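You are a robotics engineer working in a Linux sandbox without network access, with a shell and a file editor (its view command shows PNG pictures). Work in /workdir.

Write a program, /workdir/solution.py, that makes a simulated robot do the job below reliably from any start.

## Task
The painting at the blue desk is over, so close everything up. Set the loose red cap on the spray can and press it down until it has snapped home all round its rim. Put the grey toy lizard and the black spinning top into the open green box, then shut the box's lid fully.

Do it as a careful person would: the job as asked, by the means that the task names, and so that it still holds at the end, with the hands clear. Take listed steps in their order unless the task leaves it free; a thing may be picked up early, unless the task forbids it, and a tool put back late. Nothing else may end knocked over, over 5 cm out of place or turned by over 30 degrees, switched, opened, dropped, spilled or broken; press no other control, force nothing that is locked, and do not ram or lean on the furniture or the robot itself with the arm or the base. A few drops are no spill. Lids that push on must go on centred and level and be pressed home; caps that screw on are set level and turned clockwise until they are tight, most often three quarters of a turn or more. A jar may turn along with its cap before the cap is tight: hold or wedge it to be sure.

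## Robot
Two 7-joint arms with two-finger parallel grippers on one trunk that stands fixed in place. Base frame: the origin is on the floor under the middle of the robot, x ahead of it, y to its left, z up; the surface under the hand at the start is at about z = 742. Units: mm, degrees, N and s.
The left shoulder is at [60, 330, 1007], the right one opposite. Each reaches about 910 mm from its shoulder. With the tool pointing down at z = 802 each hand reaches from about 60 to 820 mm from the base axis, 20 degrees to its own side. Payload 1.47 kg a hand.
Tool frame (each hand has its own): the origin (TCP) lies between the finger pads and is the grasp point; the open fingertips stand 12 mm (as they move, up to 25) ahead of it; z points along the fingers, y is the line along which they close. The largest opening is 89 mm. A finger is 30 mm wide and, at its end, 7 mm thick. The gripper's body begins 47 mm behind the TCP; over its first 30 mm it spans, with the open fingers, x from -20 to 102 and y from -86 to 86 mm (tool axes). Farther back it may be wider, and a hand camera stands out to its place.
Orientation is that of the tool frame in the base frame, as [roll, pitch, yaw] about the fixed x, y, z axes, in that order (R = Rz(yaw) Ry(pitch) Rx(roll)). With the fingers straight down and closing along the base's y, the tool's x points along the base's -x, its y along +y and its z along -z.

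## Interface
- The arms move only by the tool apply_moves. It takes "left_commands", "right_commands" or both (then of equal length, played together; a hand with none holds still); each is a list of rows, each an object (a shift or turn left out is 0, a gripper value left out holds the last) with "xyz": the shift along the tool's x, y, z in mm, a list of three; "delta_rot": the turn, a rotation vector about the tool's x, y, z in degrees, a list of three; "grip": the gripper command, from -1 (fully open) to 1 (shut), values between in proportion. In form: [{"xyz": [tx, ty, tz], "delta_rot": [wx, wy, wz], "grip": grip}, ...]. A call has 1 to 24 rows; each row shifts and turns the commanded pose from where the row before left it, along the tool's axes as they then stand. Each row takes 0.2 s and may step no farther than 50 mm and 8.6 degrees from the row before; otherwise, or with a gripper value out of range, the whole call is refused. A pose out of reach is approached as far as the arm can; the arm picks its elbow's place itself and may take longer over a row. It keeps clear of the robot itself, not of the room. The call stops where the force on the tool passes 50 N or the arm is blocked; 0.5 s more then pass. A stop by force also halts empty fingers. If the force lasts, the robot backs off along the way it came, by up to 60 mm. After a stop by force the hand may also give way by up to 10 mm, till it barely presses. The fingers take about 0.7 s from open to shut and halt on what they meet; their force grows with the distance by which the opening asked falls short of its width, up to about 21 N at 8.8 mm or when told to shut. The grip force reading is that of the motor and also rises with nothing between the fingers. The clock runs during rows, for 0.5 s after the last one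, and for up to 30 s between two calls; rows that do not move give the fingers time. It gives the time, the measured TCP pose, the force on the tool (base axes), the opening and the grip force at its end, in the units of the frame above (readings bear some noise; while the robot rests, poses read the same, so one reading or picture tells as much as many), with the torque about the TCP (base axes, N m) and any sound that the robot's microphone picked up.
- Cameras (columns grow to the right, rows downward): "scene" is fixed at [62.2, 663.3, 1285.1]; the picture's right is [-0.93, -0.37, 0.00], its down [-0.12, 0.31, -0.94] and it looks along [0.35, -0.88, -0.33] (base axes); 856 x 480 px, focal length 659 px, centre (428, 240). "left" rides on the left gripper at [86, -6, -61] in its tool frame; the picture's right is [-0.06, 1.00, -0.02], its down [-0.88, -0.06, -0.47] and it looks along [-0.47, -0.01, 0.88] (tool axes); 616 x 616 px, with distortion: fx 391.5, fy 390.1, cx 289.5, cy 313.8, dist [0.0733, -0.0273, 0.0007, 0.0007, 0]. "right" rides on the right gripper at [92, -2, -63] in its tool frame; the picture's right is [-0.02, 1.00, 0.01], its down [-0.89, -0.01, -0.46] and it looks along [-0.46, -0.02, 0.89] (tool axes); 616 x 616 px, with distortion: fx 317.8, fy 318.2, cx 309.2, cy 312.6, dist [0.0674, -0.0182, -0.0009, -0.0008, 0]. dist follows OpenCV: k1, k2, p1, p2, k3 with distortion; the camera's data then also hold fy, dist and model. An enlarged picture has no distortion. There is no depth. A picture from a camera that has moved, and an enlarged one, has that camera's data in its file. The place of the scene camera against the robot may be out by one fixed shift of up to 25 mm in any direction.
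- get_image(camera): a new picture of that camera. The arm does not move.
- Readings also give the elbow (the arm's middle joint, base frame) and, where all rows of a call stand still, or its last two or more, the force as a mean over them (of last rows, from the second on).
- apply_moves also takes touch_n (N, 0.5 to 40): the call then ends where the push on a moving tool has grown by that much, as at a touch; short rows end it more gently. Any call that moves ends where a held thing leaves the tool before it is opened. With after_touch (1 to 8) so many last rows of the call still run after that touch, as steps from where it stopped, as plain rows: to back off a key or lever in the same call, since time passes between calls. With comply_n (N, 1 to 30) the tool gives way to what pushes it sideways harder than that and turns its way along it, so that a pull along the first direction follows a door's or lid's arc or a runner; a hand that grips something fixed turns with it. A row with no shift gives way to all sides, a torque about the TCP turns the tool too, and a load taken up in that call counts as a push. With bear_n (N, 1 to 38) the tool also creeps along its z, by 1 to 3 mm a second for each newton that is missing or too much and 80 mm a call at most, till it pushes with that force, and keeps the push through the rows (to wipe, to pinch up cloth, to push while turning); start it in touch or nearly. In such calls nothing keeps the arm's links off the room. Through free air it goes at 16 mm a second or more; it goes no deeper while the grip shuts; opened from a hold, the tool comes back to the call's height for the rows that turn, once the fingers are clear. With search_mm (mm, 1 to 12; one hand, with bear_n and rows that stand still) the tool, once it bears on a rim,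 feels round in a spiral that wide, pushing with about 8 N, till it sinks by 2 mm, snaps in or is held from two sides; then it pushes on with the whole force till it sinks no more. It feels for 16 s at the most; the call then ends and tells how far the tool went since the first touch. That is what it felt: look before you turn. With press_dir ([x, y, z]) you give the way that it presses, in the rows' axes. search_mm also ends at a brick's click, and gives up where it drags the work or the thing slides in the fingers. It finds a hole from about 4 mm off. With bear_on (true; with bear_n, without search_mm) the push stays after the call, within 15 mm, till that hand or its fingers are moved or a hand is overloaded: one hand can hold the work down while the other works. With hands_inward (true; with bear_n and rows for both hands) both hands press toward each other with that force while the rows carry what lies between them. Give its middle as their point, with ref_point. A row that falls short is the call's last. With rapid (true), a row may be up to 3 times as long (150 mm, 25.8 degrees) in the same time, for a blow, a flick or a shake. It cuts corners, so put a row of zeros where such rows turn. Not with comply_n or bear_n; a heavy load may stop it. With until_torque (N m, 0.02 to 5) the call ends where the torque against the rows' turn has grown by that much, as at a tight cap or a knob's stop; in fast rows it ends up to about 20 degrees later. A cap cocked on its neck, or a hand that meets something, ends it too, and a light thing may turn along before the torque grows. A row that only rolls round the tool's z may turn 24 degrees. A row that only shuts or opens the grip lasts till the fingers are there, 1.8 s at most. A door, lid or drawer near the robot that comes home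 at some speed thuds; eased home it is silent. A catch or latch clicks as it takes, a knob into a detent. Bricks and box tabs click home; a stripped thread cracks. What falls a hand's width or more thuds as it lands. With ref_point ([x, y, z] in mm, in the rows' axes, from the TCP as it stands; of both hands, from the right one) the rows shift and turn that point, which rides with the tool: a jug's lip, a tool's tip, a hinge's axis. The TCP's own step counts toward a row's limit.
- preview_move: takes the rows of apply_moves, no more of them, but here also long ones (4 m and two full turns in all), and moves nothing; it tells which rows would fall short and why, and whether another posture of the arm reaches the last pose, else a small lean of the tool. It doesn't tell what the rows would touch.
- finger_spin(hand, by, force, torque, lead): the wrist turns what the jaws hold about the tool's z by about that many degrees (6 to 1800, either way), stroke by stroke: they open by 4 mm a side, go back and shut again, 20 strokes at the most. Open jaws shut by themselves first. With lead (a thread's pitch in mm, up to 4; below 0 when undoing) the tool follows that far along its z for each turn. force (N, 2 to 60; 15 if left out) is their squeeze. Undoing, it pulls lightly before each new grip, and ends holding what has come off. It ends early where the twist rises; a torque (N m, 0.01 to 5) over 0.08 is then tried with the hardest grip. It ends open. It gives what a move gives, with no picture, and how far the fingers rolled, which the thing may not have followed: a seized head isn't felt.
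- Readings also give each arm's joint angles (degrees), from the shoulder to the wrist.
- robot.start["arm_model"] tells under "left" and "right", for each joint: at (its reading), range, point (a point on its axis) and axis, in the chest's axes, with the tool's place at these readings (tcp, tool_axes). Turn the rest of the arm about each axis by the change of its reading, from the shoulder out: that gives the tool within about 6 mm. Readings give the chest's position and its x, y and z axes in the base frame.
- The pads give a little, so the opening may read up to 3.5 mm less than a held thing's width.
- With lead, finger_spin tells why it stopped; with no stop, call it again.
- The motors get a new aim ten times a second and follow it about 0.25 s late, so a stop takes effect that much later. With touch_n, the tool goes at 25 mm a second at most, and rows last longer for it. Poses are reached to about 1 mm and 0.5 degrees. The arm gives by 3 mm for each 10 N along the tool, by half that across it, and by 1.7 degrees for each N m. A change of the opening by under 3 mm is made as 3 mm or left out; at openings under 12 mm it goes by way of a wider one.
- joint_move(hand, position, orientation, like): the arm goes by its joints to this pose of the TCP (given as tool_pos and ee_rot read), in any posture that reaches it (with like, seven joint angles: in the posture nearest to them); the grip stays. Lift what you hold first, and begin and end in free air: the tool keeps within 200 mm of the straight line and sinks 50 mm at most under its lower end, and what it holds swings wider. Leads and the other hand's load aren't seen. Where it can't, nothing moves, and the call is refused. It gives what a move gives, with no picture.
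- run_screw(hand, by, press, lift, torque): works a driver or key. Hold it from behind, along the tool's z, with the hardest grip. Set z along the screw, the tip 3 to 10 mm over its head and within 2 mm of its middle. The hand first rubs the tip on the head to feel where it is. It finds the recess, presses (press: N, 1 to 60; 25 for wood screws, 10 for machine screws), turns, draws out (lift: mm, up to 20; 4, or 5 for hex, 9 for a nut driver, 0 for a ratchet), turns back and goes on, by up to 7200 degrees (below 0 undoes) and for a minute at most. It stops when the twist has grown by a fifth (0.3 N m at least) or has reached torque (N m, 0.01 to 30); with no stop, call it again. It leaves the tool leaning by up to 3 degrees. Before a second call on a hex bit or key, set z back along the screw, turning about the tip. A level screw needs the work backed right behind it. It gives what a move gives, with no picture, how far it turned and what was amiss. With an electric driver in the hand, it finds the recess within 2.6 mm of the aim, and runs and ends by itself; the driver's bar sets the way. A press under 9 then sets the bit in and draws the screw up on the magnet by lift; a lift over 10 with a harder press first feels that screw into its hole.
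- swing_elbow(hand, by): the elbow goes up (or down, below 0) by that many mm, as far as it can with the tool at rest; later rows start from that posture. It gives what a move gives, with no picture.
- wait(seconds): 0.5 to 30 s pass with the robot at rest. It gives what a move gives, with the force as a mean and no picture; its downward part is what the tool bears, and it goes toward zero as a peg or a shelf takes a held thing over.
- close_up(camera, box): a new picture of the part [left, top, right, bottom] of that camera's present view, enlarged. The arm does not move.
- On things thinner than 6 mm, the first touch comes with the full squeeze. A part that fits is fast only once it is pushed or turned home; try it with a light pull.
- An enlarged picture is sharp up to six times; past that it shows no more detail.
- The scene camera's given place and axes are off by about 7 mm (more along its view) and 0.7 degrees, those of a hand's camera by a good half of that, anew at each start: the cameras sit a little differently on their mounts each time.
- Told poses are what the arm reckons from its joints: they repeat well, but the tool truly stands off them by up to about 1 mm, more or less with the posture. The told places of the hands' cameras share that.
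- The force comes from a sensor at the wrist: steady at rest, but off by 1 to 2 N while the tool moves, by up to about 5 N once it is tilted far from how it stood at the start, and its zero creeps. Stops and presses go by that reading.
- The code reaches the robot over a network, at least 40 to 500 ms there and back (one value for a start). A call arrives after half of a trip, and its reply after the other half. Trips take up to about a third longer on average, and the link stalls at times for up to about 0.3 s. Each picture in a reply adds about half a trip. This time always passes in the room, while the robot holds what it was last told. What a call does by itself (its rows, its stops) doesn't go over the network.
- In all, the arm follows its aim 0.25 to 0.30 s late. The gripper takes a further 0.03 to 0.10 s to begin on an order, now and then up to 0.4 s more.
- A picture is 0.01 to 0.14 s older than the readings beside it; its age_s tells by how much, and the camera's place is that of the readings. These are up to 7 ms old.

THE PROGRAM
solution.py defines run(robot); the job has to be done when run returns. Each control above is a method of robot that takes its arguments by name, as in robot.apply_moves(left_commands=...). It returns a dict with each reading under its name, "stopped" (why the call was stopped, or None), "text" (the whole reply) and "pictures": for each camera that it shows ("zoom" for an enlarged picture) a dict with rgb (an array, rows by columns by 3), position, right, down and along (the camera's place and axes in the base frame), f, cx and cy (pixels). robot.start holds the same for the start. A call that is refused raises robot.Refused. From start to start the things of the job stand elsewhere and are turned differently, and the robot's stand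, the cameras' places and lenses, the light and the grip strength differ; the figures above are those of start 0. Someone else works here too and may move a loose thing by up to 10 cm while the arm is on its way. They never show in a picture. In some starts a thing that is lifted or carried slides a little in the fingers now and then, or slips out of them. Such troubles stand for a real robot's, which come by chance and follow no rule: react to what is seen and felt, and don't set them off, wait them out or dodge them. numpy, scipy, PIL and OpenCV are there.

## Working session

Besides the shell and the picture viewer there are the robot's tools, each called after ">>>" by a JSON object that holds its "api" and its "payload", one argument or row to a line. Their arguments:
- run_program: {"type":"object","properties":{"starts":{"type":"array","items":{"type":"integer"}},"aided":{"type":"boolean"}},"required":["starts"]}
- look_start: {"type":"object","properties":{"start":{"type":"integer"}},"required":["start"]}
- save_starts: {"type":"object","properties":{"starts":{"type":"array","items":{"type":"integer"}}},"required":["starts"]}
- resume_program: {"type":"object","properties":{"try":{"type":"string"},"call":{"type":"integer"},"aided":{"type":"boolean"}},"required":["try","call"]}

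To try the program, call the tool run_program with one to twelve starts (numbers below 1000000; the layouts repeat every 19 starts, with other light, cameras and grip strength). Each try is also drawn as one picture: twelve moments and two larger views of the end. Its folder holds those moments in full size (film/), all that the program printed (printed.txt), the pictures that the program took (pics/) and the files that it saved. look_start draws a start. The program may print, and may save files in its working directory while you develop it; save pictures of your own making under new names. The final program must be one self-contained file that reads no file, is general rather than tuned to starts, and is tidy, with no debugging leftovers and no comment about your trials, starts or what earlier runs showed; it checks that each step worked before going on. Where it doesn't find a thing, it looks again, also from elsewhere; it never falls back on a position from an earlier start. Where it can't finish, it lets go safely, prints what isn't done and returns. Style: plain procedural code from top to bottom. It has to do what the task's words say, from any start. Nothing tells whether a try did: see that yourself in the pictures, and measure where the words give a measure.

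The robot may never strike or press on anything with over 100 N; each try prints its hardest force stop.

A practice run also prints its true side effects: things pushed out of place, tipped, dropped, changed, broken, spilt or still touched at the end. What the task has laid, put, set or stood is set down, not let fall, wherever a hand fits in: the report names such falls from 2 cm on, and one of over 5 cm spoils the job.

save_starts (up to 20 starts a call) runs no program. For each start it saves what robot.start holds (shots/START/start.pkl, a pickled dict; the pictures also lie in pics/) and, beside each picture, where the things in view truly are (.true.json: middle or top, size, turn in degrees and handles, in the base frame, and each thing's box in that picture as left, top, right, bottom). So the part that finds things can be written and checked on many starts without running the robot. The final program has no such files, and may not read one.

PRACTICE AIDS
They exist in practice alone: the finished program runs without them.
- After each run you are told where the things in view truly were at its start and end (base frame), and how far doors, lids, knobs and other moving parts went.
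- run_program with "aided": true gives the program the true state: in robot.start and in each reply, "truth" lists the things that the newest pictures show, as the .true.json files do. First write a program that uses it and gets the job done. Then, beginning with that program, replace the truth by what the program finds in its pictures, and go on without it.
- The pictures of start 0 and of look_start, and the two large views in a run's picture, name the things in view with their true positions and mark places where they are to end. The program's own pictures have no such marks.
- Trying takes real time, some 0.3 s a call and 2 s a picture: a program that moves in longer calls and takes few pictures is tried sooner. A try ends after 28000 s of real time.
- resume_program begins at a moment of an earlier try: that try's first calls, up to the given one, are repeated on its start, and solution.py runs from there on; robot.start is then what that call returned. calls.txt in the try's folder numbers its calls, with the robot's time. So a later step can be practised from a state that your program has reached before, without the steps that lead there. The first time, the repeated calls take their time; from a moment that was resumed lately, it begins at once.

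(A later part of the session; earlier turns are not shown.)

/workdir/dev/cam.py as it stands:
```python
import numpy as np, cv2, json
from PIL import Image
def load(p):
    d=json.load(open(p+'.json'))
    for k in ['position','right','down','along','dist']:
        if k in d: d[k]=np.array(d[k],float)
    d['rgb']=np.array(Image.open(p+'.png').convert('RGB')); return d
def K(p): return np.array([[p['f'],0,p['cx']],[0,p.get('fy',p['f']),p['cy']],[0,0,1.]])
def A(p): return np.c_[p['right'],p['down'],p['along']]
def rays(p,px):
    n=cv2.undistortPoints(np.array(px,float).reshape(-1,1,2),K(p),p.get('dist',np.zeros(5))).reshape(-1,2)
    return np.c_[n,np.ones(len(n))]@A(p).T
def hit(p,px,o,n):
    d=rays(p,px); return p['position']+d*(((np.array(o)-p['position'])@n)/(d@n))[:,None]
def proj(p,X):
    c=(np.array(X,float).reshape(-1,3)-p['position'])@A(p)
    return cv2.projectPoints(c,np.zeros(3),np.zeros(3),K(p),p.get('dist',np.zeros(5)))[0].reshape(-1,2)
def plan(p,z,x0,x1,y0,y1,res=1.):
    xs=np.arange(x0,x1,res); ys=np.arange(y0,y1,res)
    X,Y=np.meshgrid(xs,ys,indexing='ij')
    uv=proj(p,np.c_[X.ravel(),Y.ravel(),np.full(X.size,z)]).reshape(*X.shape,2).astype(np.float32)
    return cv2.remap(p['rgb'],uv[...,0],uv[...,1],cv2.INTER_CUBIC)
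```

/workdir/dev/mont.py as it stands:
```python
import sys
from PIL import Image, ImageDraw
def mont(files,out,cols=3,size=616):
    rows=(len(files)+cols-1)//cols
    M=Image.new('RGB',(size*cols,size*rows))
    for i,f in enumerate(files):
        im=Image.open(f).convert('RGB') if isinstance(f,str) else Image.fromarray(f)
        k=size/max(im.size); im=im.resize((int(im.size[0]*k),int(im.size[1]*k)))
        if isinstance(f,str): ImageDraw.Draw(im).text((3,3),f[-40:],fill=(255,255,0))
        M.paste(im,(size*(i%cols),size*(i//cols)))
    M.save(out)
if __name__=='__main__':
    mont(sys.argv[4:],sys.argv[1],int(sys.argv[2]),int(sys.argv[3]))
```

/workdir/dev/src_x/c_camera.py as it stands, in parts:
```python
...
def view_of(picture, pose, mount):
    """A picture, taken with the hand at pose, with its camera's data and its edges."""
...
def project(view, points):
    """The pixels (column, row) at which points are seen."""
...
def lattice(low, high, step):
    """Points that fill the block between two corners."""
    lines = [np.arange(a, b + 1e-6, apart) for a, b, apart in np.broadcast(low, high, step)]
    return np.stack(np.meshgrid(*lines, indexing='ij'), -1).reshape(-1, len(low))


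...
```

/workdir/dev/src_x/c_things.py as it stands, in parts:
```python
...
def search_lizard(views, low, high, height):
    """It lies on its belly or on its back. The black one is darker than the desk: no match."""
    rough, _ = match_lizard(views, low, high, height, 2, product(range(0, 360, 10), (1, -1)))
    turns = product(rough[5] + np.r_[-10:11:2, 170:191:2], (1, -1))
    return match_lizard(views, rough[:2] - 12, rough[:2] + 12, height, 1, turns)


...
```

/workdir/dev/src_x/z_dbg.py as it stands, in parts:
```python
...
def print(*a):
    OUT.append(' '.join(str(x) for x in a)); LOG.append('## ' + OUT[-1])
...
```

View /workdir/dev/m.png

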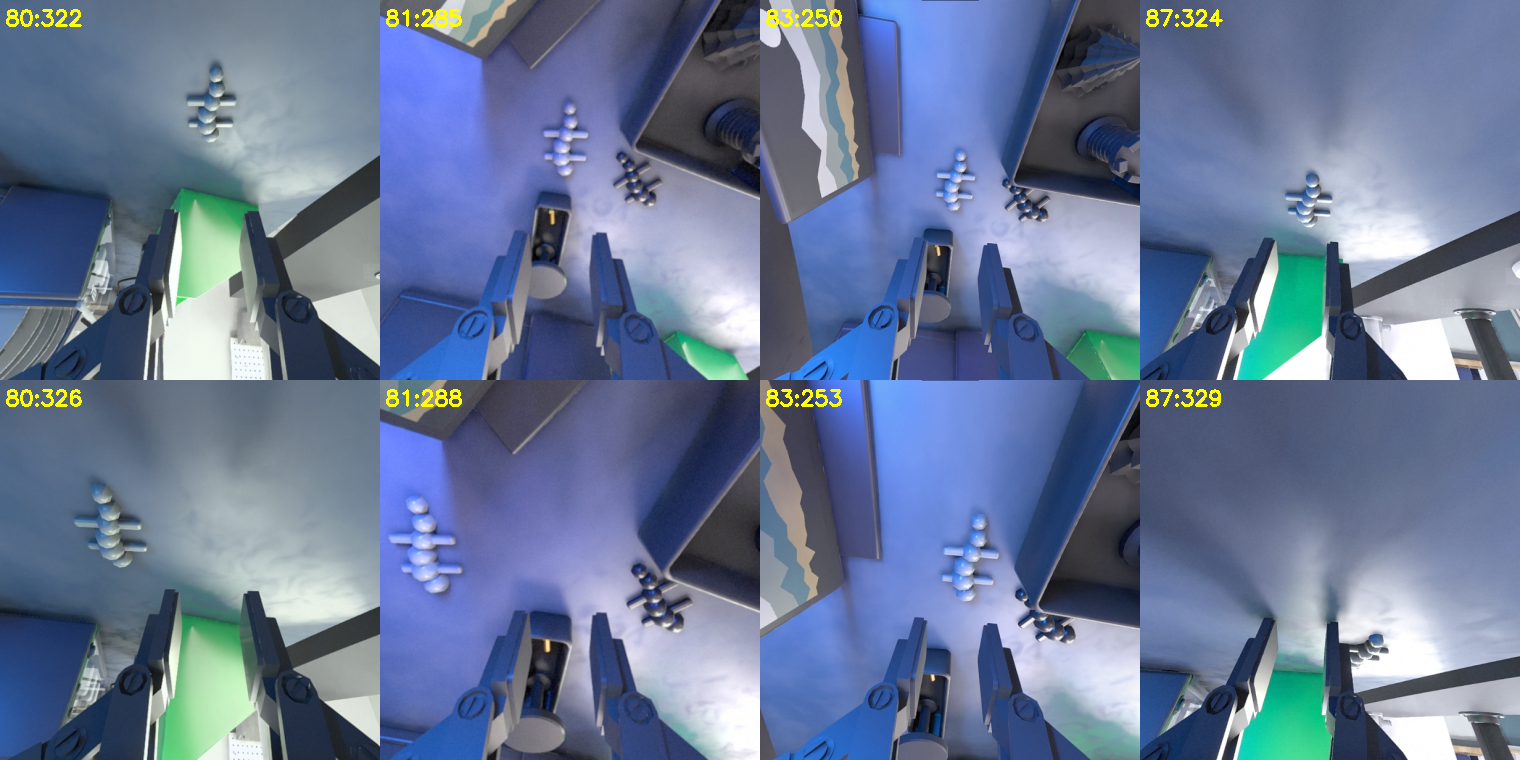

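```bash
cd /workdir/dev && export OMP_NUM_THREADS=1 && cat > t2.py <<'E'
from data import *
for s,z,ks in ((83,744,(250,253)),(80,756,(322,326)),(81,748,(285,288))):
    for k in ks:
        p=load(f'/workdir/runs/050_start{s}/pics/{k:03d}_right'); v=view_of(p,np.r_[p['position'],0,0,0],np.zeros(6))
        c=np.array(p['position'][:2])+[0,80]
        print(s,k,*search_lizard([v],np.round(c-120),np.round(c+120),z))
E
python t2.py
python - <<'E'
# cap height over the can's middle against the cap's own half height
R={80:(834,913,775),81:(834,920,769),83:(833,921,766),84:(835,920,770),85:(829,907,769),86:(834,912,775),88:(838,925,771),89:(831,919,764)}
for s,(can,end,start) in R.items():
    D=(can-start)/(1.35-.39); print(s,round(D,1),round(end-can-(2.62-1.35)*D,1))
E
```

```text
83 250 [ 808. -462.  744.    0.   -0.  290.    1.] [0.5]
83 253 [ 784. -425.  744.   -0. -180.  270.    1.] [0.6]
80 322 [ 363. -363.  756.    0.    0.   50.    1.] [0.4]
80 326 [ 466. -391.  756.   -0.    0.   98.    1.] [0.5]
81 285 [ 721. -522.  748.    0.    0.   32.    1.] [0.6]
81 288 [ 725. -431.  748.   -0.    0.  104.    1.] [0.8]
80 61.5 0.9
81 67.7 0.0
83 69.8 -0.6
84 67.7 -1.0
85 62.5 -1.4
86 61.5 -0.1
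88 69.8 -1.6
89 69.8 -0.6
```

View /workdir/runs/050_start81/film.png

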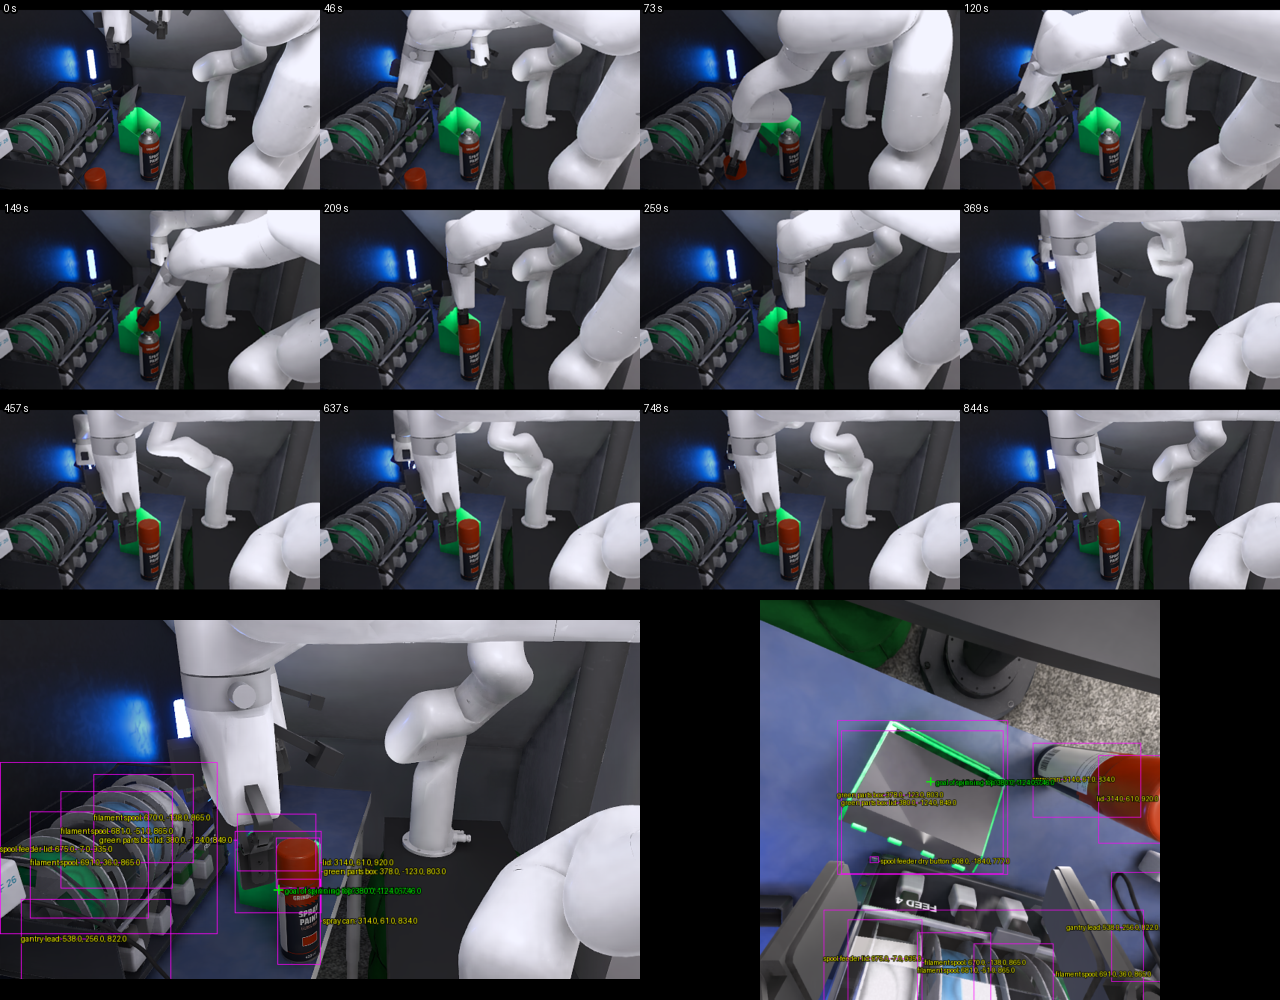

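```bash
cd /workdir/dev && export OMP_NUM_THREADS=1 && cat > t2.py <<'E'
from data import *
for k,px in ((250,(197,180)),(253,(212,178))):
    p=load(f'/workdir/runs/050_start83/pics/{k:03d}_right'); v=view_of(p,np.r_[p['position'],0,0,0],np.zeros(6))
    P=lattice([550,-520,744],[800,-280,744],1); print(k,P[np.linalg.norm(project(v,P)-np.array(px)*616/380,axis=1).argmin()])
E
python t2.py
```

```text
250 [ 673. -393.  744.]
253 [ 668. -423.  744.]
```

>>> {"api": "run_program", "payload": {
  "starts": [90,91,92,93,94,95,96,97,98,99]
}}

```text
start 90: the program ran to its end; ended at 909 s after 543 calls; force stops 0; side effects: none; picture: runs/051_start90/film.png
truly, at the start (base frame, mm): spray can middle [374.0, 219.0, 830.0], turned -70.0 degrees; toy lizard middle [790.0, -313.0, 752.0], turned -64.0 degrees; green parts box inside top [469.0, -55.0, 751.0], turned -78.0 degrees; spinning top middle [759.0, -176.0, 773.0], turned -49.0 degrees; green parts box lid middle [515.0, -45.0, 921.0], turned to 108.4 degrees (shut 0.0, open 112.0); green parts box middle [467.0, -55.0, 806.0], turned -78.0 degrees; lid middle [518.0, 198.0, 771.0], turned -56.0 degrees; spool feeder lid middle [725.0, 131.0, 939.0], turned to -0.0 degrees (shut 0.0, open 72.0); gantry lead middle [534.0, 356.0, 827.0]; open printer preheat button middle [409.0, 363.0, 773.0], slid to -0.0 (shut 0.0, open 3.0)
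truly, at the end (base frame, mm): spray can middle [377.0, 218.0, 830.0], turned -71.0 degrees; green parts box inside top [470.0, -55.0, 751.0], turned -78.0 degrees; green parts box lid middle [470.0, -55.0, 850.0], turned to -0.0 degrees (shut 0.0, open 112.0); lid middle [377.0, 218.0, 907.0], turned -57.0 degrees; green parts box middle [468.0, -56.0, 806.0], turned -78.0 degrees; spool feeder dry button middle [602.0, -79.0, 782.0], slid to -0.0 (shut 0.0, open 3.0); open printer preheat button middle [409.0, 363.0, 773.0], slid to -0.0 (shut 0.0, open 3.0); open printer stop button middle [406.0, 391.0, 773.0], slid to -0.0 (shut 0.0, open 3.0); gantry lead middle [534.0, 356.0, 827.0]; filament spool middle [750.0, 2.0, 870.0], turned 6.0 degrees; open printer start button middle [404.0, 419.0, 773.0], slid to -0.0 (shut 0.0, open 3.0); spool feeder lid middle [725.0, 131.0, 939.0], turned to -0.0 degrees (shut 0.0, open 72.0); open printer next file button middle [401.0, 447.0, 773.0], slid to -0.0 (shut 0.0, open 3.0); filament spool middle [741.0, 89.0, 870.0], turned 6.0 degrees; open printer power switch middle [393.0, 518.0, 783.0], turned to 50.0 degrees (shut 0.0, open 50.0); spool feeder middle [725.0, 123.0, 811.0], turned -84.0 degrees
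truly, parts that move: green parts box lid turns from 0 (shut) to 112 (open) degrees: 108.4 at the start, -0 to 108.4 on the way, -0 at the end; spool feeder lid turns from 0 (shut) to 72 (open) degrees: -0 at the start, -0 to -0 on the way, -0 at the end; open printer preheat button slides from 0 (shut) to 3 (open) mm: -0 at the start, -0 to -0 on the way, -0 at the end; open printer stop button slides from 0 (shut) to 3 (open) mm: -0 at the start, -0 to -0 on the way, -0 at the end; open printer start button slides from 0 (shut) to 3 (open) mm: -0 at the start, -0 to -0 on the way, -0 at the end; spool feeder dry button slides from 0 (shut) to 3 (open) mm: -0 at the start, -0 to -0 on the way, -0 at the end; open printer next file button slides from 0 (shut) to 3 (open) mm: -0 at the start, -0 to -0 on the way, -0 at the end; open printer power switch turns from 0 (shut) to 50 (open) degrees: 50 at the start, 50 to 50 on the way, 50 at the end
stow: the lizard is not where it should be
stow: what was held has slipped from the fingers
Done: the can is capped, both toys are in the box, and its lid is shut.

start 91: the program ran to its end; ended at 903 s after 491 calls; force stops 0; side effects: none; picture: runs/051_start91/film.png
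truly, at the start (base frame, mm): spray can middle [300.0, 23.0, 843.0], turned -101.0 degrees; toy lizard middle [619.0, -439.0, 760.0], turned -88.0 degrees; green parts box inside top [356.0, -110.0, 758.0], turned -87.0 degrees; spinning top middle [633.0, -304.0, 781.0], turned -123.0 degrees; green parts box lid middle [402.0, -108.0, 927.0], turned to 108.2 degrees (shut 0.0, open 112.0); spool feeder lid middle [648.0, 12.0, 947.0], turned to -0.0 degrees (shut 0.0, open 72.0); filament spool middle [655.0, -32.0, 877.0], turned -6.0 degrees; green parts box middle [353.0, -110.0, 813.0], turned -87.0 degrees; filament spool middle [664.0, 55.0, 877.0], turned -6.0 degrees; filament spool middle [645.0, -120.0, 877.0], turned -6.0 degrees; lid middle [372.0, 201.0, 780.0], turned -107.0 degrees; filament spool middle [673.0, 143.0, 877.0], turned 173.0 degrees; gantry lead middle [517.0, 263.0, 834.0]; spool feeder dry button middle [484.0, -168.0, 789.0], slid to -0.0 (shut 0.0, open 3.0); spool feeder middle [646.0, 4.0, 819.0], turned -96.0 degrees
truly, at the end (base frame, mm): spray can middle [301.0, 21.0, 843.0], turned -100.0 degrees; green parts box inside top [356.0, -110.0, 758.0], turned -87.0 degrees; green parts box lid middle [356.0, -110.0, 857.0], turned to -0.0 degrees (shut 0.0, open 112.0); lid middle [301.0, 21.0, 926.0], turned -104.0 degrees; green parts box middle [354.0, -110.0, 813.0], turned -87.0 degrees; spool feeder dry button middle [484.0, -168.0, 789.0], slid to -0.0 (shut 0.0, open 3.0); open printer preheat button middle [387.0, 304.0, 780.0], slid to -0.0 (shut 0.0, open 3.0); open printer stop button middle [390.0, 332.0, 780.0], slid to -0.0 (shut 0.0, open 3.0); gantry lead middle [517.0, 263.0, 834.0]; open printer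 start button middle [393.0, 360.0, 780.0], slid to -0.0 (shut 0.0, open 3.0); open printer next file button middle [395.0, 388.0, 780.0], slid to -0.0 (shut 0.0, open 3.0); spool feeder lid middle [648.0, 12.0, 947.0], turned to -0.0 degrees (shut 0.0, open 72.0); open printer power switch middle [403.0, 460.0, 791.0], turned to 50.0 degrees (shut 0.0, open 50.0); filament spool middle [645.0, -120.0, 877.0], turned -6.0 degrees; filament spool middle [655.0, -32.0, 877.0], turned -6.0 degrees; open printer gantry middle [640.0, 493.0, 1003.0], slid to -0.0 (shut -112.0, open 100.0)
truly, parts that move: green parts box lid turns from 0 (shut) to 112 (open) degrees: 108.2 at the start, -0 to 108.2 on the way, -0 at the end; spool feeder lid turns from 0 (shut) to 72 (open) degrees: -0 at the start, -0 to -0 on the way, -0 at the end; spool feeder dry button slides from 0 (shut) to 3 (open) mm: -0 at the start, -0 to -0 on the way, -0 at the end; open printer preheat button slides from 0 (shut) to 3 (open) mm: -0 at the start, -0 to -0 on the way, -0 at the end; open printer power switch turns from 0 (shut) to 50 (open) degrees: 50 at the start, 50 to 50 on the way, 50 at the end; open printer stop button slides from 0 (shut) to 3 (open) mm: -0 at the start, -0 to -0 on the way, -0 at the end; open printer start button slides from 0 (shut) to 3 (open) mm: -0 at the start, -0 to -0 on the way, -0 at the end; open printer next file button slides from 0 (shut) to 3 (open) mm: -0 at the start, -0 to -0 on the way, -0 at the end
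stow: what was held has slipped from the fingers
stow: the lizard is not where it should be
Done: the can is capped, both toys are in the box, and its lid is shut.

start 92: the program ran to its end; ended at 1001 s after 623 calls; force stops 0; side effects: critter was dropped, not set down; toy lizard was let fall 18 cm into its place; picture: runs/051_start92/film.png
truly, at the start (base frame, mm): spray can middle [310.0, 155.0, 845.0], turned -83.0 degrees; toy lizard middle [730.0, -378.0, 758.0], turned -83.0 degrees; green parts box inside top [427.0, -107.0, 756.0], turned -87.0 degrees; spinning top middle [738.0, -240.0, 779.0], turned 23.0 degrees; green parts box lid middle [477.0, -105.0, 925.0], turned to 112.0 degrees (shut 0.0, open 112.0); green parts box middle [425.0, -107.0, 811.0], turned -87.0 degrees; lid middle [424.0, 156.0, 779.0], turned -121.0 degrees; spool feeder lid middle [688.0, 74.0, 945.0], turned to -0.0 degrees (shut 0.0, open 72.0); gantry lead middle [514.0, 303.0, 832.0]; filament spool middle [706.0, -56.0, 875.0], turned 3.0 degrees; filament spool middle [696.0, 120.0, 875.0], turned 3.0 degrees; open printer preheat button middle [383.0, 321.0, 778.0], slid to -0.0 (shut 0.0, open 3.0); filament spool middle [691.0, 207.0, 875.0], turned -178.0 degrees; filament spool middle [701.0, 32.0, 875.0], turned 3.0 degrees; open printer stop button middle [381.0, 349.0, 778.0], slid to -0.0 (shut 0.0, open 3.0); open printer start button middle [379.0, 377.0, 778.0], slid to -0.0 (shut 0.0, open 3.0)
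truly, at the end (base frame, mm): spray can middle [312.0, 155.0, 845.0], turned -83.0 degrees; toy lizard middle [238.0, -465.0, 621.0], turned 113.0 degrees; green parts box inside top [427.0, -107.0, 756.0], turned -87.0 degrees; spinning top middle [738.0, -240.0, 779.0], turned 23.0 degrees; green parts box lid middle [477.0, -105.0, 925.0], turned to 112.0 degrees (shut 0.0, open 112.0); lid middle [312.0, 155.0, 932.0], turned -125.0 degrees; relief picture middle [796.0, -431.0, 798.0], turned -105.0 degrees; brass nozzle middle [726.0, -293.0, 761.0], turned -90.0 degrees; toy lizard middle [653.0, -365.0, 758.0], turned -27.0 degrees; model tower middle [618.0, -445.0, 785.0], turned -87.0 degrees; nozzle tray middle [730.0, -267.0, 767.0], turned -100.0 degrees; model tree middle [662.0, -488.0, 789.0], turned -47.0 degrees; light bar middle [875.0, -541.0, 884.0], turned -103.0 degrees; black tray middle [641.0, -490.0, 778.0], turned -87.0 degrees; model tower middle [625.0, -537.0, 785.0], turned -7.0 degrees; open printer preheat button middle [383.0, 321.0, 778.0], slid to -0.0 (shut 0.0, open 3.0)
truly, parts that move: green parts box lid turns from 0 (shut) to 112 (open) degrees: 112 at the start, 112 to 112 on the way, 112 at the end; spool feeder lid turns from 0 (shut) to 72 (open) degrees: -0 at the start, -0 to -0 on the way, -0 at the end; open printer preheat button slides from 0 (shut) to 3 (open) mm: -0 at the start, -0 to -0 on the way, -0 at the end; open printer stop button slides from 0 (shut) to 3 (open) mm: -0 at the start, -0 to -0 on the way, -0 at the end; open printer start button slides from 0 (shut) to 3 (open) mm: -0 at the start, -0 to -0 on the way, -0 at the end; open printer power switch turns from 0 (shut) to 50 (open) degrees: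 50 at the start, 50 to 50 on the way, 50 at the end; open printer next file button slides from 0 (shut) to 3 (open) mm: -0 at the start, -0 to -0 on the way, -0 at the end; open printer gantry slides from -112 (shut) to 100 (open) mm: -0 at the start, -0 to -0 on the way, -0 at the end
stow: what was held has slipped from the fingers
stow: the lizard is not found
stow: the lizard is not found
stow: the lizard is not found
stow: the lizard is not found
stow: the lizard is not found
stow: the lizard is not found
stow: the lizard is not found
stow: the lizard is not found
stow: the lizard is not found
Not done: putting the grey lizard into the box; putting the spinning top into the box; shutting the box

start 93: the program ran to its end; ended at 677 s after 439 calls; force stops 0; side effects: none; picture: runs/051_start93/film.png
truly, at the start (base frame, mm): spray can middle [262.0, 127.0, 840.0], turned 8.0 degrees; toy lizard middle [642.0, -393.0, 755.0], turned -71.0 degrees; green parts box inside top [350.0, -100.0, 753.0], turned -93.0 degrees; spinning top middle [641.0, -241.0, 776.0], turned -155.0 degrees; green parts box lid middle [402.0, -103.0, 927.0], turned to 112.0 degrees (shut 0.0, open 112.0); spool feeder lid middle [615.0, 63.0, 942.0], turned to -0.0 degrees (shut 0.0, open 72.0); filament spool middle [629.0, -68.0, 872.0], turned 1.0 degrees; spool feeder dry button middle [475.0, -136.0, 784.0], slid to -0.0 (shut 0.0, open 3.0); green parts box middle [347.0, -100.0, 810.0], turned -93.0 degrees; filament spool middle [626.0, 108.0, 872.0], turned 1.0 degrees; filament spool middle [627.0, 20.0, 872.0], turned 1.0 degrees; model tower middle [525.0, -449.0, 782.0], turned -89.0 degrees; toy lizard middle [564.0, -374.0, 755.0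], turned -29.0 degrees; nozzle tray middle [652.0, -272.0, 763.0], turned -71.0 degrees; filament spool middle [624.0, 196.0, 872.0], turned -180.0 degrees; brass nozzle middle [661.0, -297.0, 757.0], turned -61.0 degrees
truly, at the end (base frame, mm): spray can middle [263.0, 127.0, 840.0], turned 8.0 degrees; toy lizard middle [354.0, -77.0, 758.0], turned -156.0 degrees; green parts box inside top [351.0, -99.0, 753.0], turned -93.0 degrees; green parts box lid middle [351.0, -99.0, 855.0], turned to -0.0 degrees (shut 0.0, open 112.0); lid middle [263.0, 127.0, 925.0], turned -71.0 degrees; green parts box middle [349.0, -99.0, 810.0], turned -93.0 degrees; gantry lead middle [448.0, 300.0, 829.0]; spool feeder dry button middle [475.0, -136.0, 784.0], slid to -0.0 (shut 0.0, open 3.0); open printer preheat button middle [320.0, 321.0, 775.0], slid to -0.0 (shut 0.0, open 3.0); open printer stop button middle [319.0, 349.0, 775.0], slid to -0.0 (shut 0.0, open 3.0); open printer start button middle [319.0, 377.0, 775.0], slid to -0.0 (shut 0.0, open 3.0); open printer next file button middle [318.0, 405.0, 775.0], slid to -0.0 (shut 0.0, open 3.0); filament spool middle [629.0, -68.0, 872.0], turned 1.0 degrees; spool feeder lid middle [615.0, 63.0, 942.0], turned to -0.0 degrees (shut 0.0, open 72.0); open printer gantry middle [548.0, 540.0, 997.0], slid to -0.0 (shut -112.0, open 100.0); open printer power switch middle [316.0, 477.0, 785.0], turned to 50.0 degrees (shut 0.0, open 50.0)
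truly, parts that move: green parts box lid turns from 0 (shut) to 112 (open) degrees: 112 at the start, -0 to 112 on the way, -0 at the end; spool feeder lid turns from 0 (shut) to 72 (open) degrees: -0 at the start, -0 to -0 on the way, -0 at the end; spool feeder dry button slides from 0 (shut) to 3 (open) mm: -0 at the start, -0 to -0 on the way, -0 at the end; open printer preheat button slides from 0 (shut) to 3 (open) mm: -0 at the start, -0 to -0 on the way, -0 at the end; open printer stop button slides from 0 (shut) to 3 (open) mm: -0 at the start, -0 to -0 on the way, -0 at the end; open printer start button slides from 0 (shut) to 3 (open) mm: -0 at the start, -0 to -0 on the way, -0 at the end; open printer next file button slides from 0 (shut) to 3 (open) mm: -0 at the start, -0 to -0 on the way, -0 at the end; open printer gantry slides from -112 (shut) to 100 (open) mm: -0 at the start, -0 to -0 on the way, -0 at the end
stow: the lizard is not where it should be
Done: the can is capped, both toys are in the box, and its lid is shut.

start 94: the program ran to its end; ended at 588 s after 375 calls; force stops 0; side effects: none; picture: runs/051_start94/film.png
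truly, at the start (base frame, mm): spray can middle [315.0, 164.0, 839.0], turned 138.0 degrees; toy lizard middle [656.0, -469.0, 759.0], turned -86.0 degrees; green parts box inside top [378.0, -165.0, 758.0], turned -96.0 degrees; spinning top middle [658.0, -324.0, 780.0], turned -41.0 degrees; green parts box lid middle [428.0, -170.0, 934.0], turned to 109.2 degrees (shut 0.0, open 112.0); spool feeder lid middle [654.0, -12.0, 946.0], turned to -0.0 degrees (shut 0.0, open 72.0); gantry lead middle [502.0, 235.0, 834.0]; lid middle [406.0, 86.0, 778.0], turned -67.0 degrees; filament spool middle [667.0, 32.0, 877.0], turned -3.0 degrees; filament spool middle [671.0, 120.0, 877.0], turned 176.0 degrees; green parts box middle [376.0, -165.0, 815.0], turned -96.0 degrees; filament spool middle [663.0, -56.0, 877.0], turned -3.0 degrees; open printer preheat button middle [376.0, 264.0, 780.0], slid to -0.0 (shut 0.0, open 3.0); open printer stop button middle [377.0, 292.0, 780.0], slid to -0.0 (shut 0.0, open 3.0)
truly, at the end (base frame, mm): spray can middle [314.0, 164.0, 839.0], turned 138.0 degrees; spinning top middle [379.0, -194.0, 780.0], turned -96.0 degrees; green parts box lid middle [379.0, -165.0, 861.0], turned to -0.0 degrees (shut 0.0, open 112.0); lid middle [314.0, 164.0, 918.0], turned -67.0 degrees; green parts box middle [376.0, -165.0, 815.0], turned -96.0 degrees; spool feeder dry button middle [501.0, -202.0, 789.0], slid to -0.0 (shut 0.0, open 3.0); open printer stop button middle [377.0, 292.0, 780.0], slid to -0.0 (shut 0.0, open 3.0); open printer start button middle [378.0, 320.0, 780.0], slid to -0.0 (shut 0.0, open 3.0); open printer preheat button middle [376.0, 264.0, 780.0], slid to -0.0 (shut 0.0, open 3.0); gantry lead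 middle [502.0, 235.0, 834.0]; open printer next file button middle [379.0, 348.0, 780.0], slid to -0.0 (shut 0.0, open 3.0); open printer power switch middle [382.0, 420.0, 790.0], turned to 50.0 degrees (shut 0.0, open 50.0); filament spool middle [659.0, -144.0, 877.0], turned -3.0 degrees; spool feeder lid middle [654.0, -12.0, 946.0], turned to -0.0 degrees (shut 0.0, open 72.0); open printer gantry middle [617.0, 468.0, 1002.0], slid to -0.0 (shut -112.0, open 100.0); filament tube middle [607.0, 483.0, 1179.0]
truly, parts that move: green parts box lid turns from 0 (shut) to 112 (open) degrees: 109.2 at the start, -0 to 109.2 on the way, -0 at the end; spool feeder lid turns from 0 (shut) to 72 (open) degrees: -0 at the start, -0 to -0 on the way, -0 at the end; open printer preheat button slides from 0 (shut) to 3 (open) mm: -0 at the start, -0 to -0 on the way, -0 at the end; open printer stop button slides from 0 (shut) to 3 (open) mm: -0 at the start, -0 to -0 on the way, -0 at the end; open printer start button slides from 0 (shut) to 3 (open) mm: -0 at the start, -0 to -0 on the way, -0 at the end; spool feeder dry button slides from 0 (shut) to 3 (open) mm: -0 at the start, -0 to -0 on the way, -0 at the end; open printer next file button slides from 0 (shut) to 3 (open) mm: -0 at the start, -0 to -0 on the way, -0 at the end; open printer power switch turns from 0 (shut) to 50 (open) degrees: 50 at the start, 50 to 50 on the way, 50 at the end
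Done: the can is capped, both toys are in the box, and its lid is shut.

start 95: the program ran to its end; ended at 742 s after 443 calls; force stops 0; side effects: none; picture: runs/051_start95/film.png
truly, at the start (base frame, mm): spray can middle [459.0, 45.0, 828.0], turned 94.0 degrees; toy lizard middle [676.0, -421.0, 747.0], turned -72.0 degrees; green parts box inside top [395.0, -129.0, 745.0], turned -93.0 degrees; spinning top middle [667.0, -259.0, 768.0], turned -53.0 degrees; green parts box lid middle [446.0, -132.0, 917.0], turned to 112.0 degrees (shut 0.0, open 112.0); green parts box middle [393.0, -129.0, 801.0], turned -93.0 degrees; spool feeder lid middle [674.0, 38.0, 934.0], turned to -0.0 degrees (shut 0.0, open 72.0); lid middle [453.0, 137.0, 766.0], turned -96.0 degrees
truly, at the end (base frame, mm): spray can middle [459.0, 45.0, 828.0], turned 94.0 degrees; green parts box inside top [396.0, -129.0, 745.0], turned -93.0 degrees; spinning top middle [399.0, -158.0, 768.0], turned -129.0 degrees; green parts box lid middle [396.0, -129.0, 846.0], turned to -0.0 degrees (shut 0.0, open 112.0); lid middle [459.0, 45.0, 908.0], turned -99.0 degrees; green parts box middle [394.0, -129.0, 801.0], turned -93.0 degrees; spool feeder dry button middle [524.0, -154.0, 776.0], slid to -0.0 (shut 0.0, open 3.0); gantry lead middle [521.0, 281.0, 821.0]; filament spool middle [681.0, -93.0, 864.0], turned -2.0 degrees; spool feeder lid middle [674.0, 38.0, 934.0], turned to -0.0 degrees (shut 0.0, open 72.0); filament spool middle [684.0, -5.0, 864.0], turned -2.0 degrees; open printer gantry middle [628.0, 518.0, 990.0], slid to -0.0 (shut -112.0, open 100.0); spool feeder middle [672.0, 30.0, 805.0], turned -92.0 degrees; filament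 spool middle [686.0, 83.0, 864.0], turned -2.0 degrees; nozzle tray middle [673.0, -288.0, 755.0], turned -75.0 degrees; build plate middle [567.0, 546.0, 820.0], turned -92.0 degrees
truly, parts that move: green parts box lid turns from 0 (shut) to 112 (open) degrees: 112 at the start, -0 to 112 on the way, -0 at the end; spool feeder lid turns from 0 (shut) to 72 (open) degrees: -0 at the start, -0 to -0 on the way, -0 at the end; open printer preheat button slides from 0 (shut) to 3 (open) mm: -0 at the start, -0 to -0 on the way, -0 at the end; open printer stop button slides from 0 (shut) to 3 (open) mm: -0 at the start, -0 to -0 on the way, -0 at the end; spool feeder dry button slides from 0 (shut) to 3 (open) mm: -0 at the start, -0 to -0 on the way, -0 at the end; open printer gantry slides from -112 (shut) to 100 (open) mm: -0 at the start, -0 to -0 on the way, -0 at the end; open printer bed slides from -70 (shut) to 100 (open) mm: 0 at the start, 0 to 0 on the way, 0 at the end; open printer power switch turns from 0 (shut) to 50 (open) degrees: 50 at the start, 50 to 50 on the way, 50 at the end
stow: what was held has slipped from the fingers
Done: the can is capped, both toys are in the box, and its lid is shut.

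start 96: the program ran to its end; ended at 644 s after 396 calls; force stops 0; side effects: none; picture: runs/051_start96/film.png
truly, at the start (base frame, mm): spray can middle [358.0, -69.0, 825.0], turned -87.0 degrees; toy lizard middle [711.0, -522.0, 748.0], turned -86.0 degrees; green parts box inside top [433.0, -200.0, 746.0], turned -82.0 degrees; spinning top middle [704.0, -377.0, 769.0], turned 136.0 degrees; green parts box lid middle [482.0, -194.0, 914.0], turned to 112.0 degrees (shut 0.0, open 112.0); model tower middle [589.0, -569.0, 775.0], turned -93.0 degrees; lid middle [463.0, 42.0, 766.0], turned -64.0 degrees; spool feeder lid middle [718.0, -64.0, 935.0], turned to -0.0 degrees (shut 0.0, open 72.0); spool feeder dry button middle [563.0, -252.0, 777.0], slid to -0.0 (shut 0.0, open 3.0); green parts box middle [430.0, -200.0, 800.0], turned -82.0 degrees; gantry lead middle [568.0, 185.0, 822.0]; toy lizard middle [634.0, -497.0, 748.0], turned -33.0 degrees; model tower middle [585.0, -667.0, 775.0], turned -13.0 degrees; black tray middle [608.0, -619.0, 767.0], turned -93.0 degrees; model tree middle [630.0, -620.0, 779.0], turned -53.0 degrees; open printer preheat button middle [442.0, 215.0, 768.0], slid to -0.0 (shut 0.0, open 3.0)
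truly, at the end (base frame, mm): spray can middle [359.0, -71.0, 825.0], turned -87.0 degrees; green parts box inside top [433.0, -200.0, 746.0], turned -82.0 degrees; green parts box lid middle [433.0, -200.0, 844.0], turned to -0.0 degrees (shut 0.0, open 112.0); lid middle [359.0, -71.0, 902.0], turned -67.0 degrees; green parts box middle [431.0, -200.0, 800.0], turned -82.0 degrees; spool feeder dry button middle [563.0, -252.0, 777.0], slid to -0.0 (shut 0.0, open 3.0); open printer power switch middle [451.0, 371.0, 778.0], turned to 50.0 degrees (shut 0.0, open 50.0); open printer next file button middle [447.0, 299.0, 768.0], slid to -0.0 (shut 0.0, open 3.0); open printer start button middle [445.0, 271.0, 768.0], slid to -0.0 (shut 0.0, open 3.0); spool feeder lid middle [718.0, -64.0, 935.0], turned to -0.0 degrees (shut 0.0, open 72.0); filament spool middle [722.0, -196.0, 865.0], turned -3.0 degrees; open printer stop button middle [444.0, 243.0, 768.0], slid to -0.0 (shut 0.0, open 3.0); open printer preheat button middle [442.0, 215.0, 768.0], slid to -0.0 (shut 0.0, open 3.0); filament spool middle [726.0, -108.0, 865.0], turned -3.0 degrees; gantry lead middle [568.0, 185.0, 822.0]; spool feeder middle [716.0, -72.0, 806.0], turned -93.0 degrees
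truly, parts that move: green parts box lid turns from 0 (shut) to 112 (open) degrees: 112 at the start, -0 to 112 on the way, -0 at the end; spool feeder lid turns from 0 (shut) to 72 (open) degrees: -0 at the start, -0 to -0 on the way, -0 at the end; spool feeder dry button slides from 0 (shut) to 3 (open) mm: -0 at the start, -0 to -0 on the way, -0 at the end; open printer preheat button slides from 0 (shut) to 3 (open) mm: -0 at the start, -0 to -0 on the way, -0 at the end; open printer stop button slides from 0 (shut) to 3 (open) mm: -0 at the start, -0 to -0 on the way, -0 at the end; open printer start button slides from 0 (shut) to 3 (open) mm: -0 at the start, -0 to -0 on the way, -0 at the end; open printer next file button slides from 0 (shut) to 3 (open) mm: -0 at the start, -0 to -0 on the way, -0 at the end; open printer power switch turns from 0 (shut) to 50 (open) degrees: 50 at the start, 50 to 50 on the way, 50 at the end
Done: the can is capped, both toys are in the box, and its lid is shut.

start 97: the program ran to its end; ended at 591 s after 380 calls; force stops 0; side effects: none; picture: runs/051_start97/film.png
truly, at the start (base frame, mm): spray can middle [298.0, 222.0, 839.0], turned 134.0 degrees; toy lizard middle [653.0, -417.0, 757.0], turned -88.0 degrees; green parts box inside top [369.0, -122.0, 755.0], turned -98.0 degrees; spinning top middle [654.0, -272.0, 778.0], turned -153.0 degrees; green parts box lid middle [419.0, -129.0, 923.0], turned to 112.0 degrees (shut 0.0, open 112.0); spool feeder lid middle [642.0, 39.0, 944.0], turned to -0.0 degrees (shut 0.0, open 72.0); green parts box middle [367.0, -122.0, 810.0], turned -98.0 degrees; lid middle [375.0, 170.0, 777.0], turned -59.0 degrees; gantry lead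 middle [481.0, 287.0, 832.0]; filament spool middle [654.0, 84.0, 874.0], turned -2.0 degrees; filament spool middle [657.0, 172.0, 874.0], turned 177.0 degrees; filament spool middle [652.0, -4.0, 874.0], turned -2.0 degrees; open printer preheat button middle [359.0, 311.0, 777.0], slid to -0.0 (shut 0.0, open 3.0); open printer stop button middle [360.0, 339.0, 777.0], slid to -0.0 (shut 0.0, open 3.0); filament spool middle [649.0, -92.0, 874.0], turned -2.0 degrees; open printer start button middle [360.0, 367.0, 777.0], slid to -0.0 (shut 0.0, open 3.0)
truly, at the end (base frame, mm): spray can middle [300.0, 221.0, 839.0], turned 134.0 degrees; spinning top middle [372.0, -152.0, 778.0], turned 151.0 degrees; green parts box lid middle [370.0, -122.0, 854.0], turned to -0.0 degrees (shut 0.0, open 112.0); lid middle [300.0, 221.0, 921.0], turned -59.0 degrees; green parts box middle [368.0, -121.0, 810.0], turned -98.0 degrees; spool feeder dry button middle [492.0, -153.0, 786.0], slid to -0.0 (shut 0.0, open 3.0); gantry lead middle [481.0, 287.0, 832.0]; open printer preheat button middle [359.0, 311.0, 777.0], slid to -0.0 (shut 0.0, open 3.0); open printer stop button middle [360.0, 339.0, 777.0], slid to -0.0 (shut 0.0, open 3.0); open printer start button middle [360.0, 367.0, 777.0], slid to -0.0 (shut 0.0, open 3.0); open printer next file button middle [361.0, 395.0, 777.0], slid to -0.0 (shut 0.0, open 3.0); filament spool middle [649.0, -92.0, 874.0], turned -2.0 degrees; spool feeder lid middle [642.0, 39.0, 944.0], turned to -0.0 degrees (shut 0.0, open 72.0); open printer power switch middle [363.0, 467.0, 788.0], turned to 50.0 degrees (shut 0.0, open 50.0); filament spool middle [652.0, -4.0, 874.0], turned -2.0 degrees; open printer gantry middle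 [597.0, 518.0, 1000.0], slid to -0.0 (shut -112.0, open 100.0)
truly, parts that move: green parts box lid turns from 0 (shut) to 112 (open) degrees: 112 at the start, -0 to 112 on the way, -0 at the end; spool feeder lid turns from 0 (shut) to 72 (open) degrees: -0 at the start, -0 to -0 on the way, -0 at the end; open printer preheat button slides from 0 (shut) to 3 (open) mm: -0 at the start, -0 to -0 on the way, -0 at the end; open printer stop button slides from 0 (shut) to 3 (open) mm: -0 at the start, -0 to -0 on the way, -0 at the end; open printer start button slides from 0 (shut) to 3 (open) mm: -0 at the start, -0 to -0 on the way, -0 at the end; spool feeder dry button slides from 0 (shut) to 3 (open) mm: -0 at the start, -0 to -0 on the way, -0 at the end; open printer power switch turns from 0 (shut) to 50 (open) degrees: 50 at the start, 50 to 50 on the way, 50 at the end; open printer next file button slides from 0 (shut) to 3 (open) mm: -0 at the start, -0 to -0 on the way, -0 at the end
Done: the can is capped, both toys are in the box, and its lid is shut.

start 98: the program ran to its end; ended at 602 s after 385 calls; force stops 0; side effects: none; picture: runs/051_start98/film.png
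truly, at the start (base frame, mm): spray can middle [386.0, 51.0, 828.0], turned -16.0 degrees; toy lizard middle [690.0, -372.0, 746.0], turned -81.0 degrees; green parts box inside top [383.0, -106.0, 744.0], turned -94.0 degrees; spinning top middle [653.0, -213.0, 767.0], turned 104.0 degrees; green parts box lid middle [436.0, -110.0, 922.0], turned to 112.0 degrees (shut 0.0, open 112.0); spool feeder lid middle [643.0, 87.0, 933.0], turned to -0.0 degrees (shut 0.0, open 72.0); lid middle [416.0, 156.0, 766.0], turned -49.0 degrees; green parts box middle [380.0, -105.0, 802.0], turned -94.0 degrees; filament spool middle [652.0, 133.0, 863.0], turned 3.0 degrees; spool feeder dry button middle [511.0, -117.0, 775.0], slid to -0.0 (shut 0.0, open 3.0); gantry lead middle [462.0, 321.0, 820.0]; filament spool middle [657.0, 45.0, 863.0], turned 3.0 degrees; filament spool middle [647.0, 220.0, 863.0], turned -178.0 degrees; filament spool middle [662.0, -43.0, 863.0], turned 3.0 degrees; model tower middle [523.0, -432.0, 773.0], turned -80.0 degrees; open printer preheat button middle [338.0, 334.0, 766.0], slid to -0.0 (shut 0.0, open 3.0)
truly, at the end (base frame, mm): spray can middle [387.0, 50.0, 828.0], turned -16.0 degrees; green parts box inside top [384.0, -106.0, 744.0], turned -94.0 degrees; spinning top middle [383.0, -135.0, 767.0], turned 51.0 degrees; green parts box lid middle [384.0, -106.0, 849.0], turned to -0.0 degrees (shut 0.0, open 112.0); lid middle [387.0, 50.0, 911.0], turned -68.0 degrees; green parts box middle [382.0, -105.0, 802.0], turned -94.0 degrees; spool feeder dry button middle [511.0, -117.0, 775.0], slid to -0.0 (shut 0.0, open 3.0); gantry lead middle [462.0, 321.0, 820.0]; open printer preheat button middle [338.0,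 334.0, 766.0], slid to -0.0 (shut 0.0, open 3.0); open printer stop button middle [337.0, 362.0, 766.0], slid to -0.0 (shut 0.0, open 3.0); filament spool middle [662.0, -43.0, 863.0], turned 3.0 degrees; spool feeder lid middle [643.0, 87.0, 933.0], turned to -0.0 degrees (shut 0.0, open 72.0); filament spool middle [657.0, 45.0, 863.0], turned 3.0 degrees; open printer gantry middle [558.0, 561.0, 989.0], slid to -0.0 (shut -112.0, open 100.0); filament tube middle [546.0, 575.0, 1166.0]; filament spool middle [647.0, 220.0, 863.0], turned -178.0 degrees
truly, parts that move: green parts box lid turns from 0 (shut) to 112 (open) degrees: 112 at the start, -0 to 112 on the way, -0 at the end; spool feeder lid turns from 0 (shut) to 72 (open) degrees: -0 at the start, -0 to -0 on the way, -0 at the end; spool feeder dry button slides from 0 (shut) to 3 (open) mm: -0 at the start, -0 to -0 on the way, -0 at the end; open printer preheat button slides from 0 (shut) to 3 (open) mm: -0 at the start, -0 to -0 on the way, -0 at the end; open printer stop button slides from 0 (shut) to 3 (open) mm: -0 at the start, -0 to -0 on the way, -0 at the end; open printer gantry slides from -112 (shut) to 100 (open) mm: -0 at the start, -0 to -0 on the way, -0 at the end; open printer power switch turns from 0 (shut) to 50 (open) degrees: 50 at the start, 50 to 50 on the way, 50 at the end; open printer start button slides from 0 (shut) to 3 (open) mm: -0 at the start, -0 to -0 on the way, -0 at the end
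Done: the can is capped, both toys are in the box, and its lid is shut.

start 99: the program ran to its end; ended at 673 s after 399 calls; force stops 0; side effects: none; picture: runs/051_start99/film.png
truly, at the start (base frame, mm): spray can middle [438.0, -42.0, 834.0], turned -89.0 degrees; toy lizard middle [633.0, -499.0, 756.0], turned -94.0 degrees; green parts box inside top [379.0, -169.0, 754.0], turned -102.0 degrees; spinning top middle [641.0, -340.0, 777.0], turned 159.0 degrees; green parts box lid middle [430.0, -179.0, 929.0], turned to 112.0 degrees (shut 0.0, open 112.0); spool feeder lid middle [667.0, -38.0, 943.0], turned to -0.0 degrees (shut 0.0, open 72.0); lid middle [391.0, 81.0, 775.0], turned -124.0 degrees; green parts box middle [376.0, -168.0, 811.0], turned -102.0 degrees; filament spool middle [673.0, -82.0, 873.0], turned -6.0 degrees; filament spool middle [683.0, 5.0, 873.0], turned -6.0 degrees; filament spool middle [664.0, -170.0, 873.0], turned -6.0 degrees; gantry lead middle [528.0, 222.0, 830.0]; filament spool middle [693.0, 93.0, 873.0], turned 173.0 degrees; spool feeder middle [665.0, -46.0, 814.0], turned -96.0 degrees
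truly, at the end (base frame, mm): spray can middle [440.0, -44.0, 834.0], turned -90.0 degrees; green parts box inside top [379.0, -169.0, 754.0], turned -102.0 degrees; spinning top middle [375.0, -195.0, 777.0], turned 97.0 degrees; green parts box lid middle [379.0, -169.0, 857.0], turned to -0.0 degrees (shut 0.0, open 112.0); lid middle [440.0, -44.0, 913.0], turned -85.0 degrees; green parts box middle [377.0, -169.0, 811.0], turned -102.0 degrees; spool feeder dry button middle [502.0, -217.0, 785.0], slid to -0.0 (shut 0.0, open 3.0); open printer stop button middle [410.0, 284.0, 776.0], slid to -0.0 (shut 0.0, open 3.0); open printer start button middle [414.0, 312.0, 776.0], slid to -0.0 (shut 0.0, open 3.0); open printer preheat button middle [407.0, 256.0, 776.0], slid to -0.0 (shut 0.0, open 3.0); open printer next file button middle [417.0, 339.0, 776.0], slid to -0.0 (shut 0.0, open 3.0); gantry lead middle [528.0, 222.0, 830.0]; filament spool middle [664.0, -170.0, 873.0], turned -6.0 degrees; spool feeder lid middle [667.0, -38.0, 943.0], turned to -0.0 degrees (shut 0.0, open 72.0); filament spool middle [673.0, -82.0, 873.0], turned -6.0 degrees; open printer gantry middle [662.0, 443.0, 999.0], slid to -0.0 (shut -112.0, open 100.0)
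truly, parts that move: green parts box lid turns from 0 (shut) to 112 (open) degrees: 112 at the start, 0 to 112 on the way, -0 at the end; spool feeder lid turns from 0 (shut) to 72 (open) degrees: -0 at the start, -0 to -0 on the way, -0 at the end; open printer preheat button slides from 0 (shut) to 3 (open) mm: -0 at the start, -0 to -0 on the way, -0 at the end; open printer stop button slides from 0 (shut) to 3 (open) mm: -0 at the start, -0 to -0 on the way, -0 at the end; open printer start button slides from 0 (shut) to 3 (open) mm: -0 at the start, -0 to -0 on the way, -0 at the end; open printer next file button slides from 0 (shut) to 3 (open) mm: -0 at the start, -0 to -0 on the way, -0 at the end; open printer gantry slides from -112 (shut) to 100 (open) mm: -0 at the start, -0 to -0 on the way, -0 at the end; spool feeder dry button slides from 0 (shut) to 3 (open) mm: -0 at the start, -0 to -0 on the way, -0 at the end
Done: the can is capped, both toys are in the box, and its lid is shut.
```

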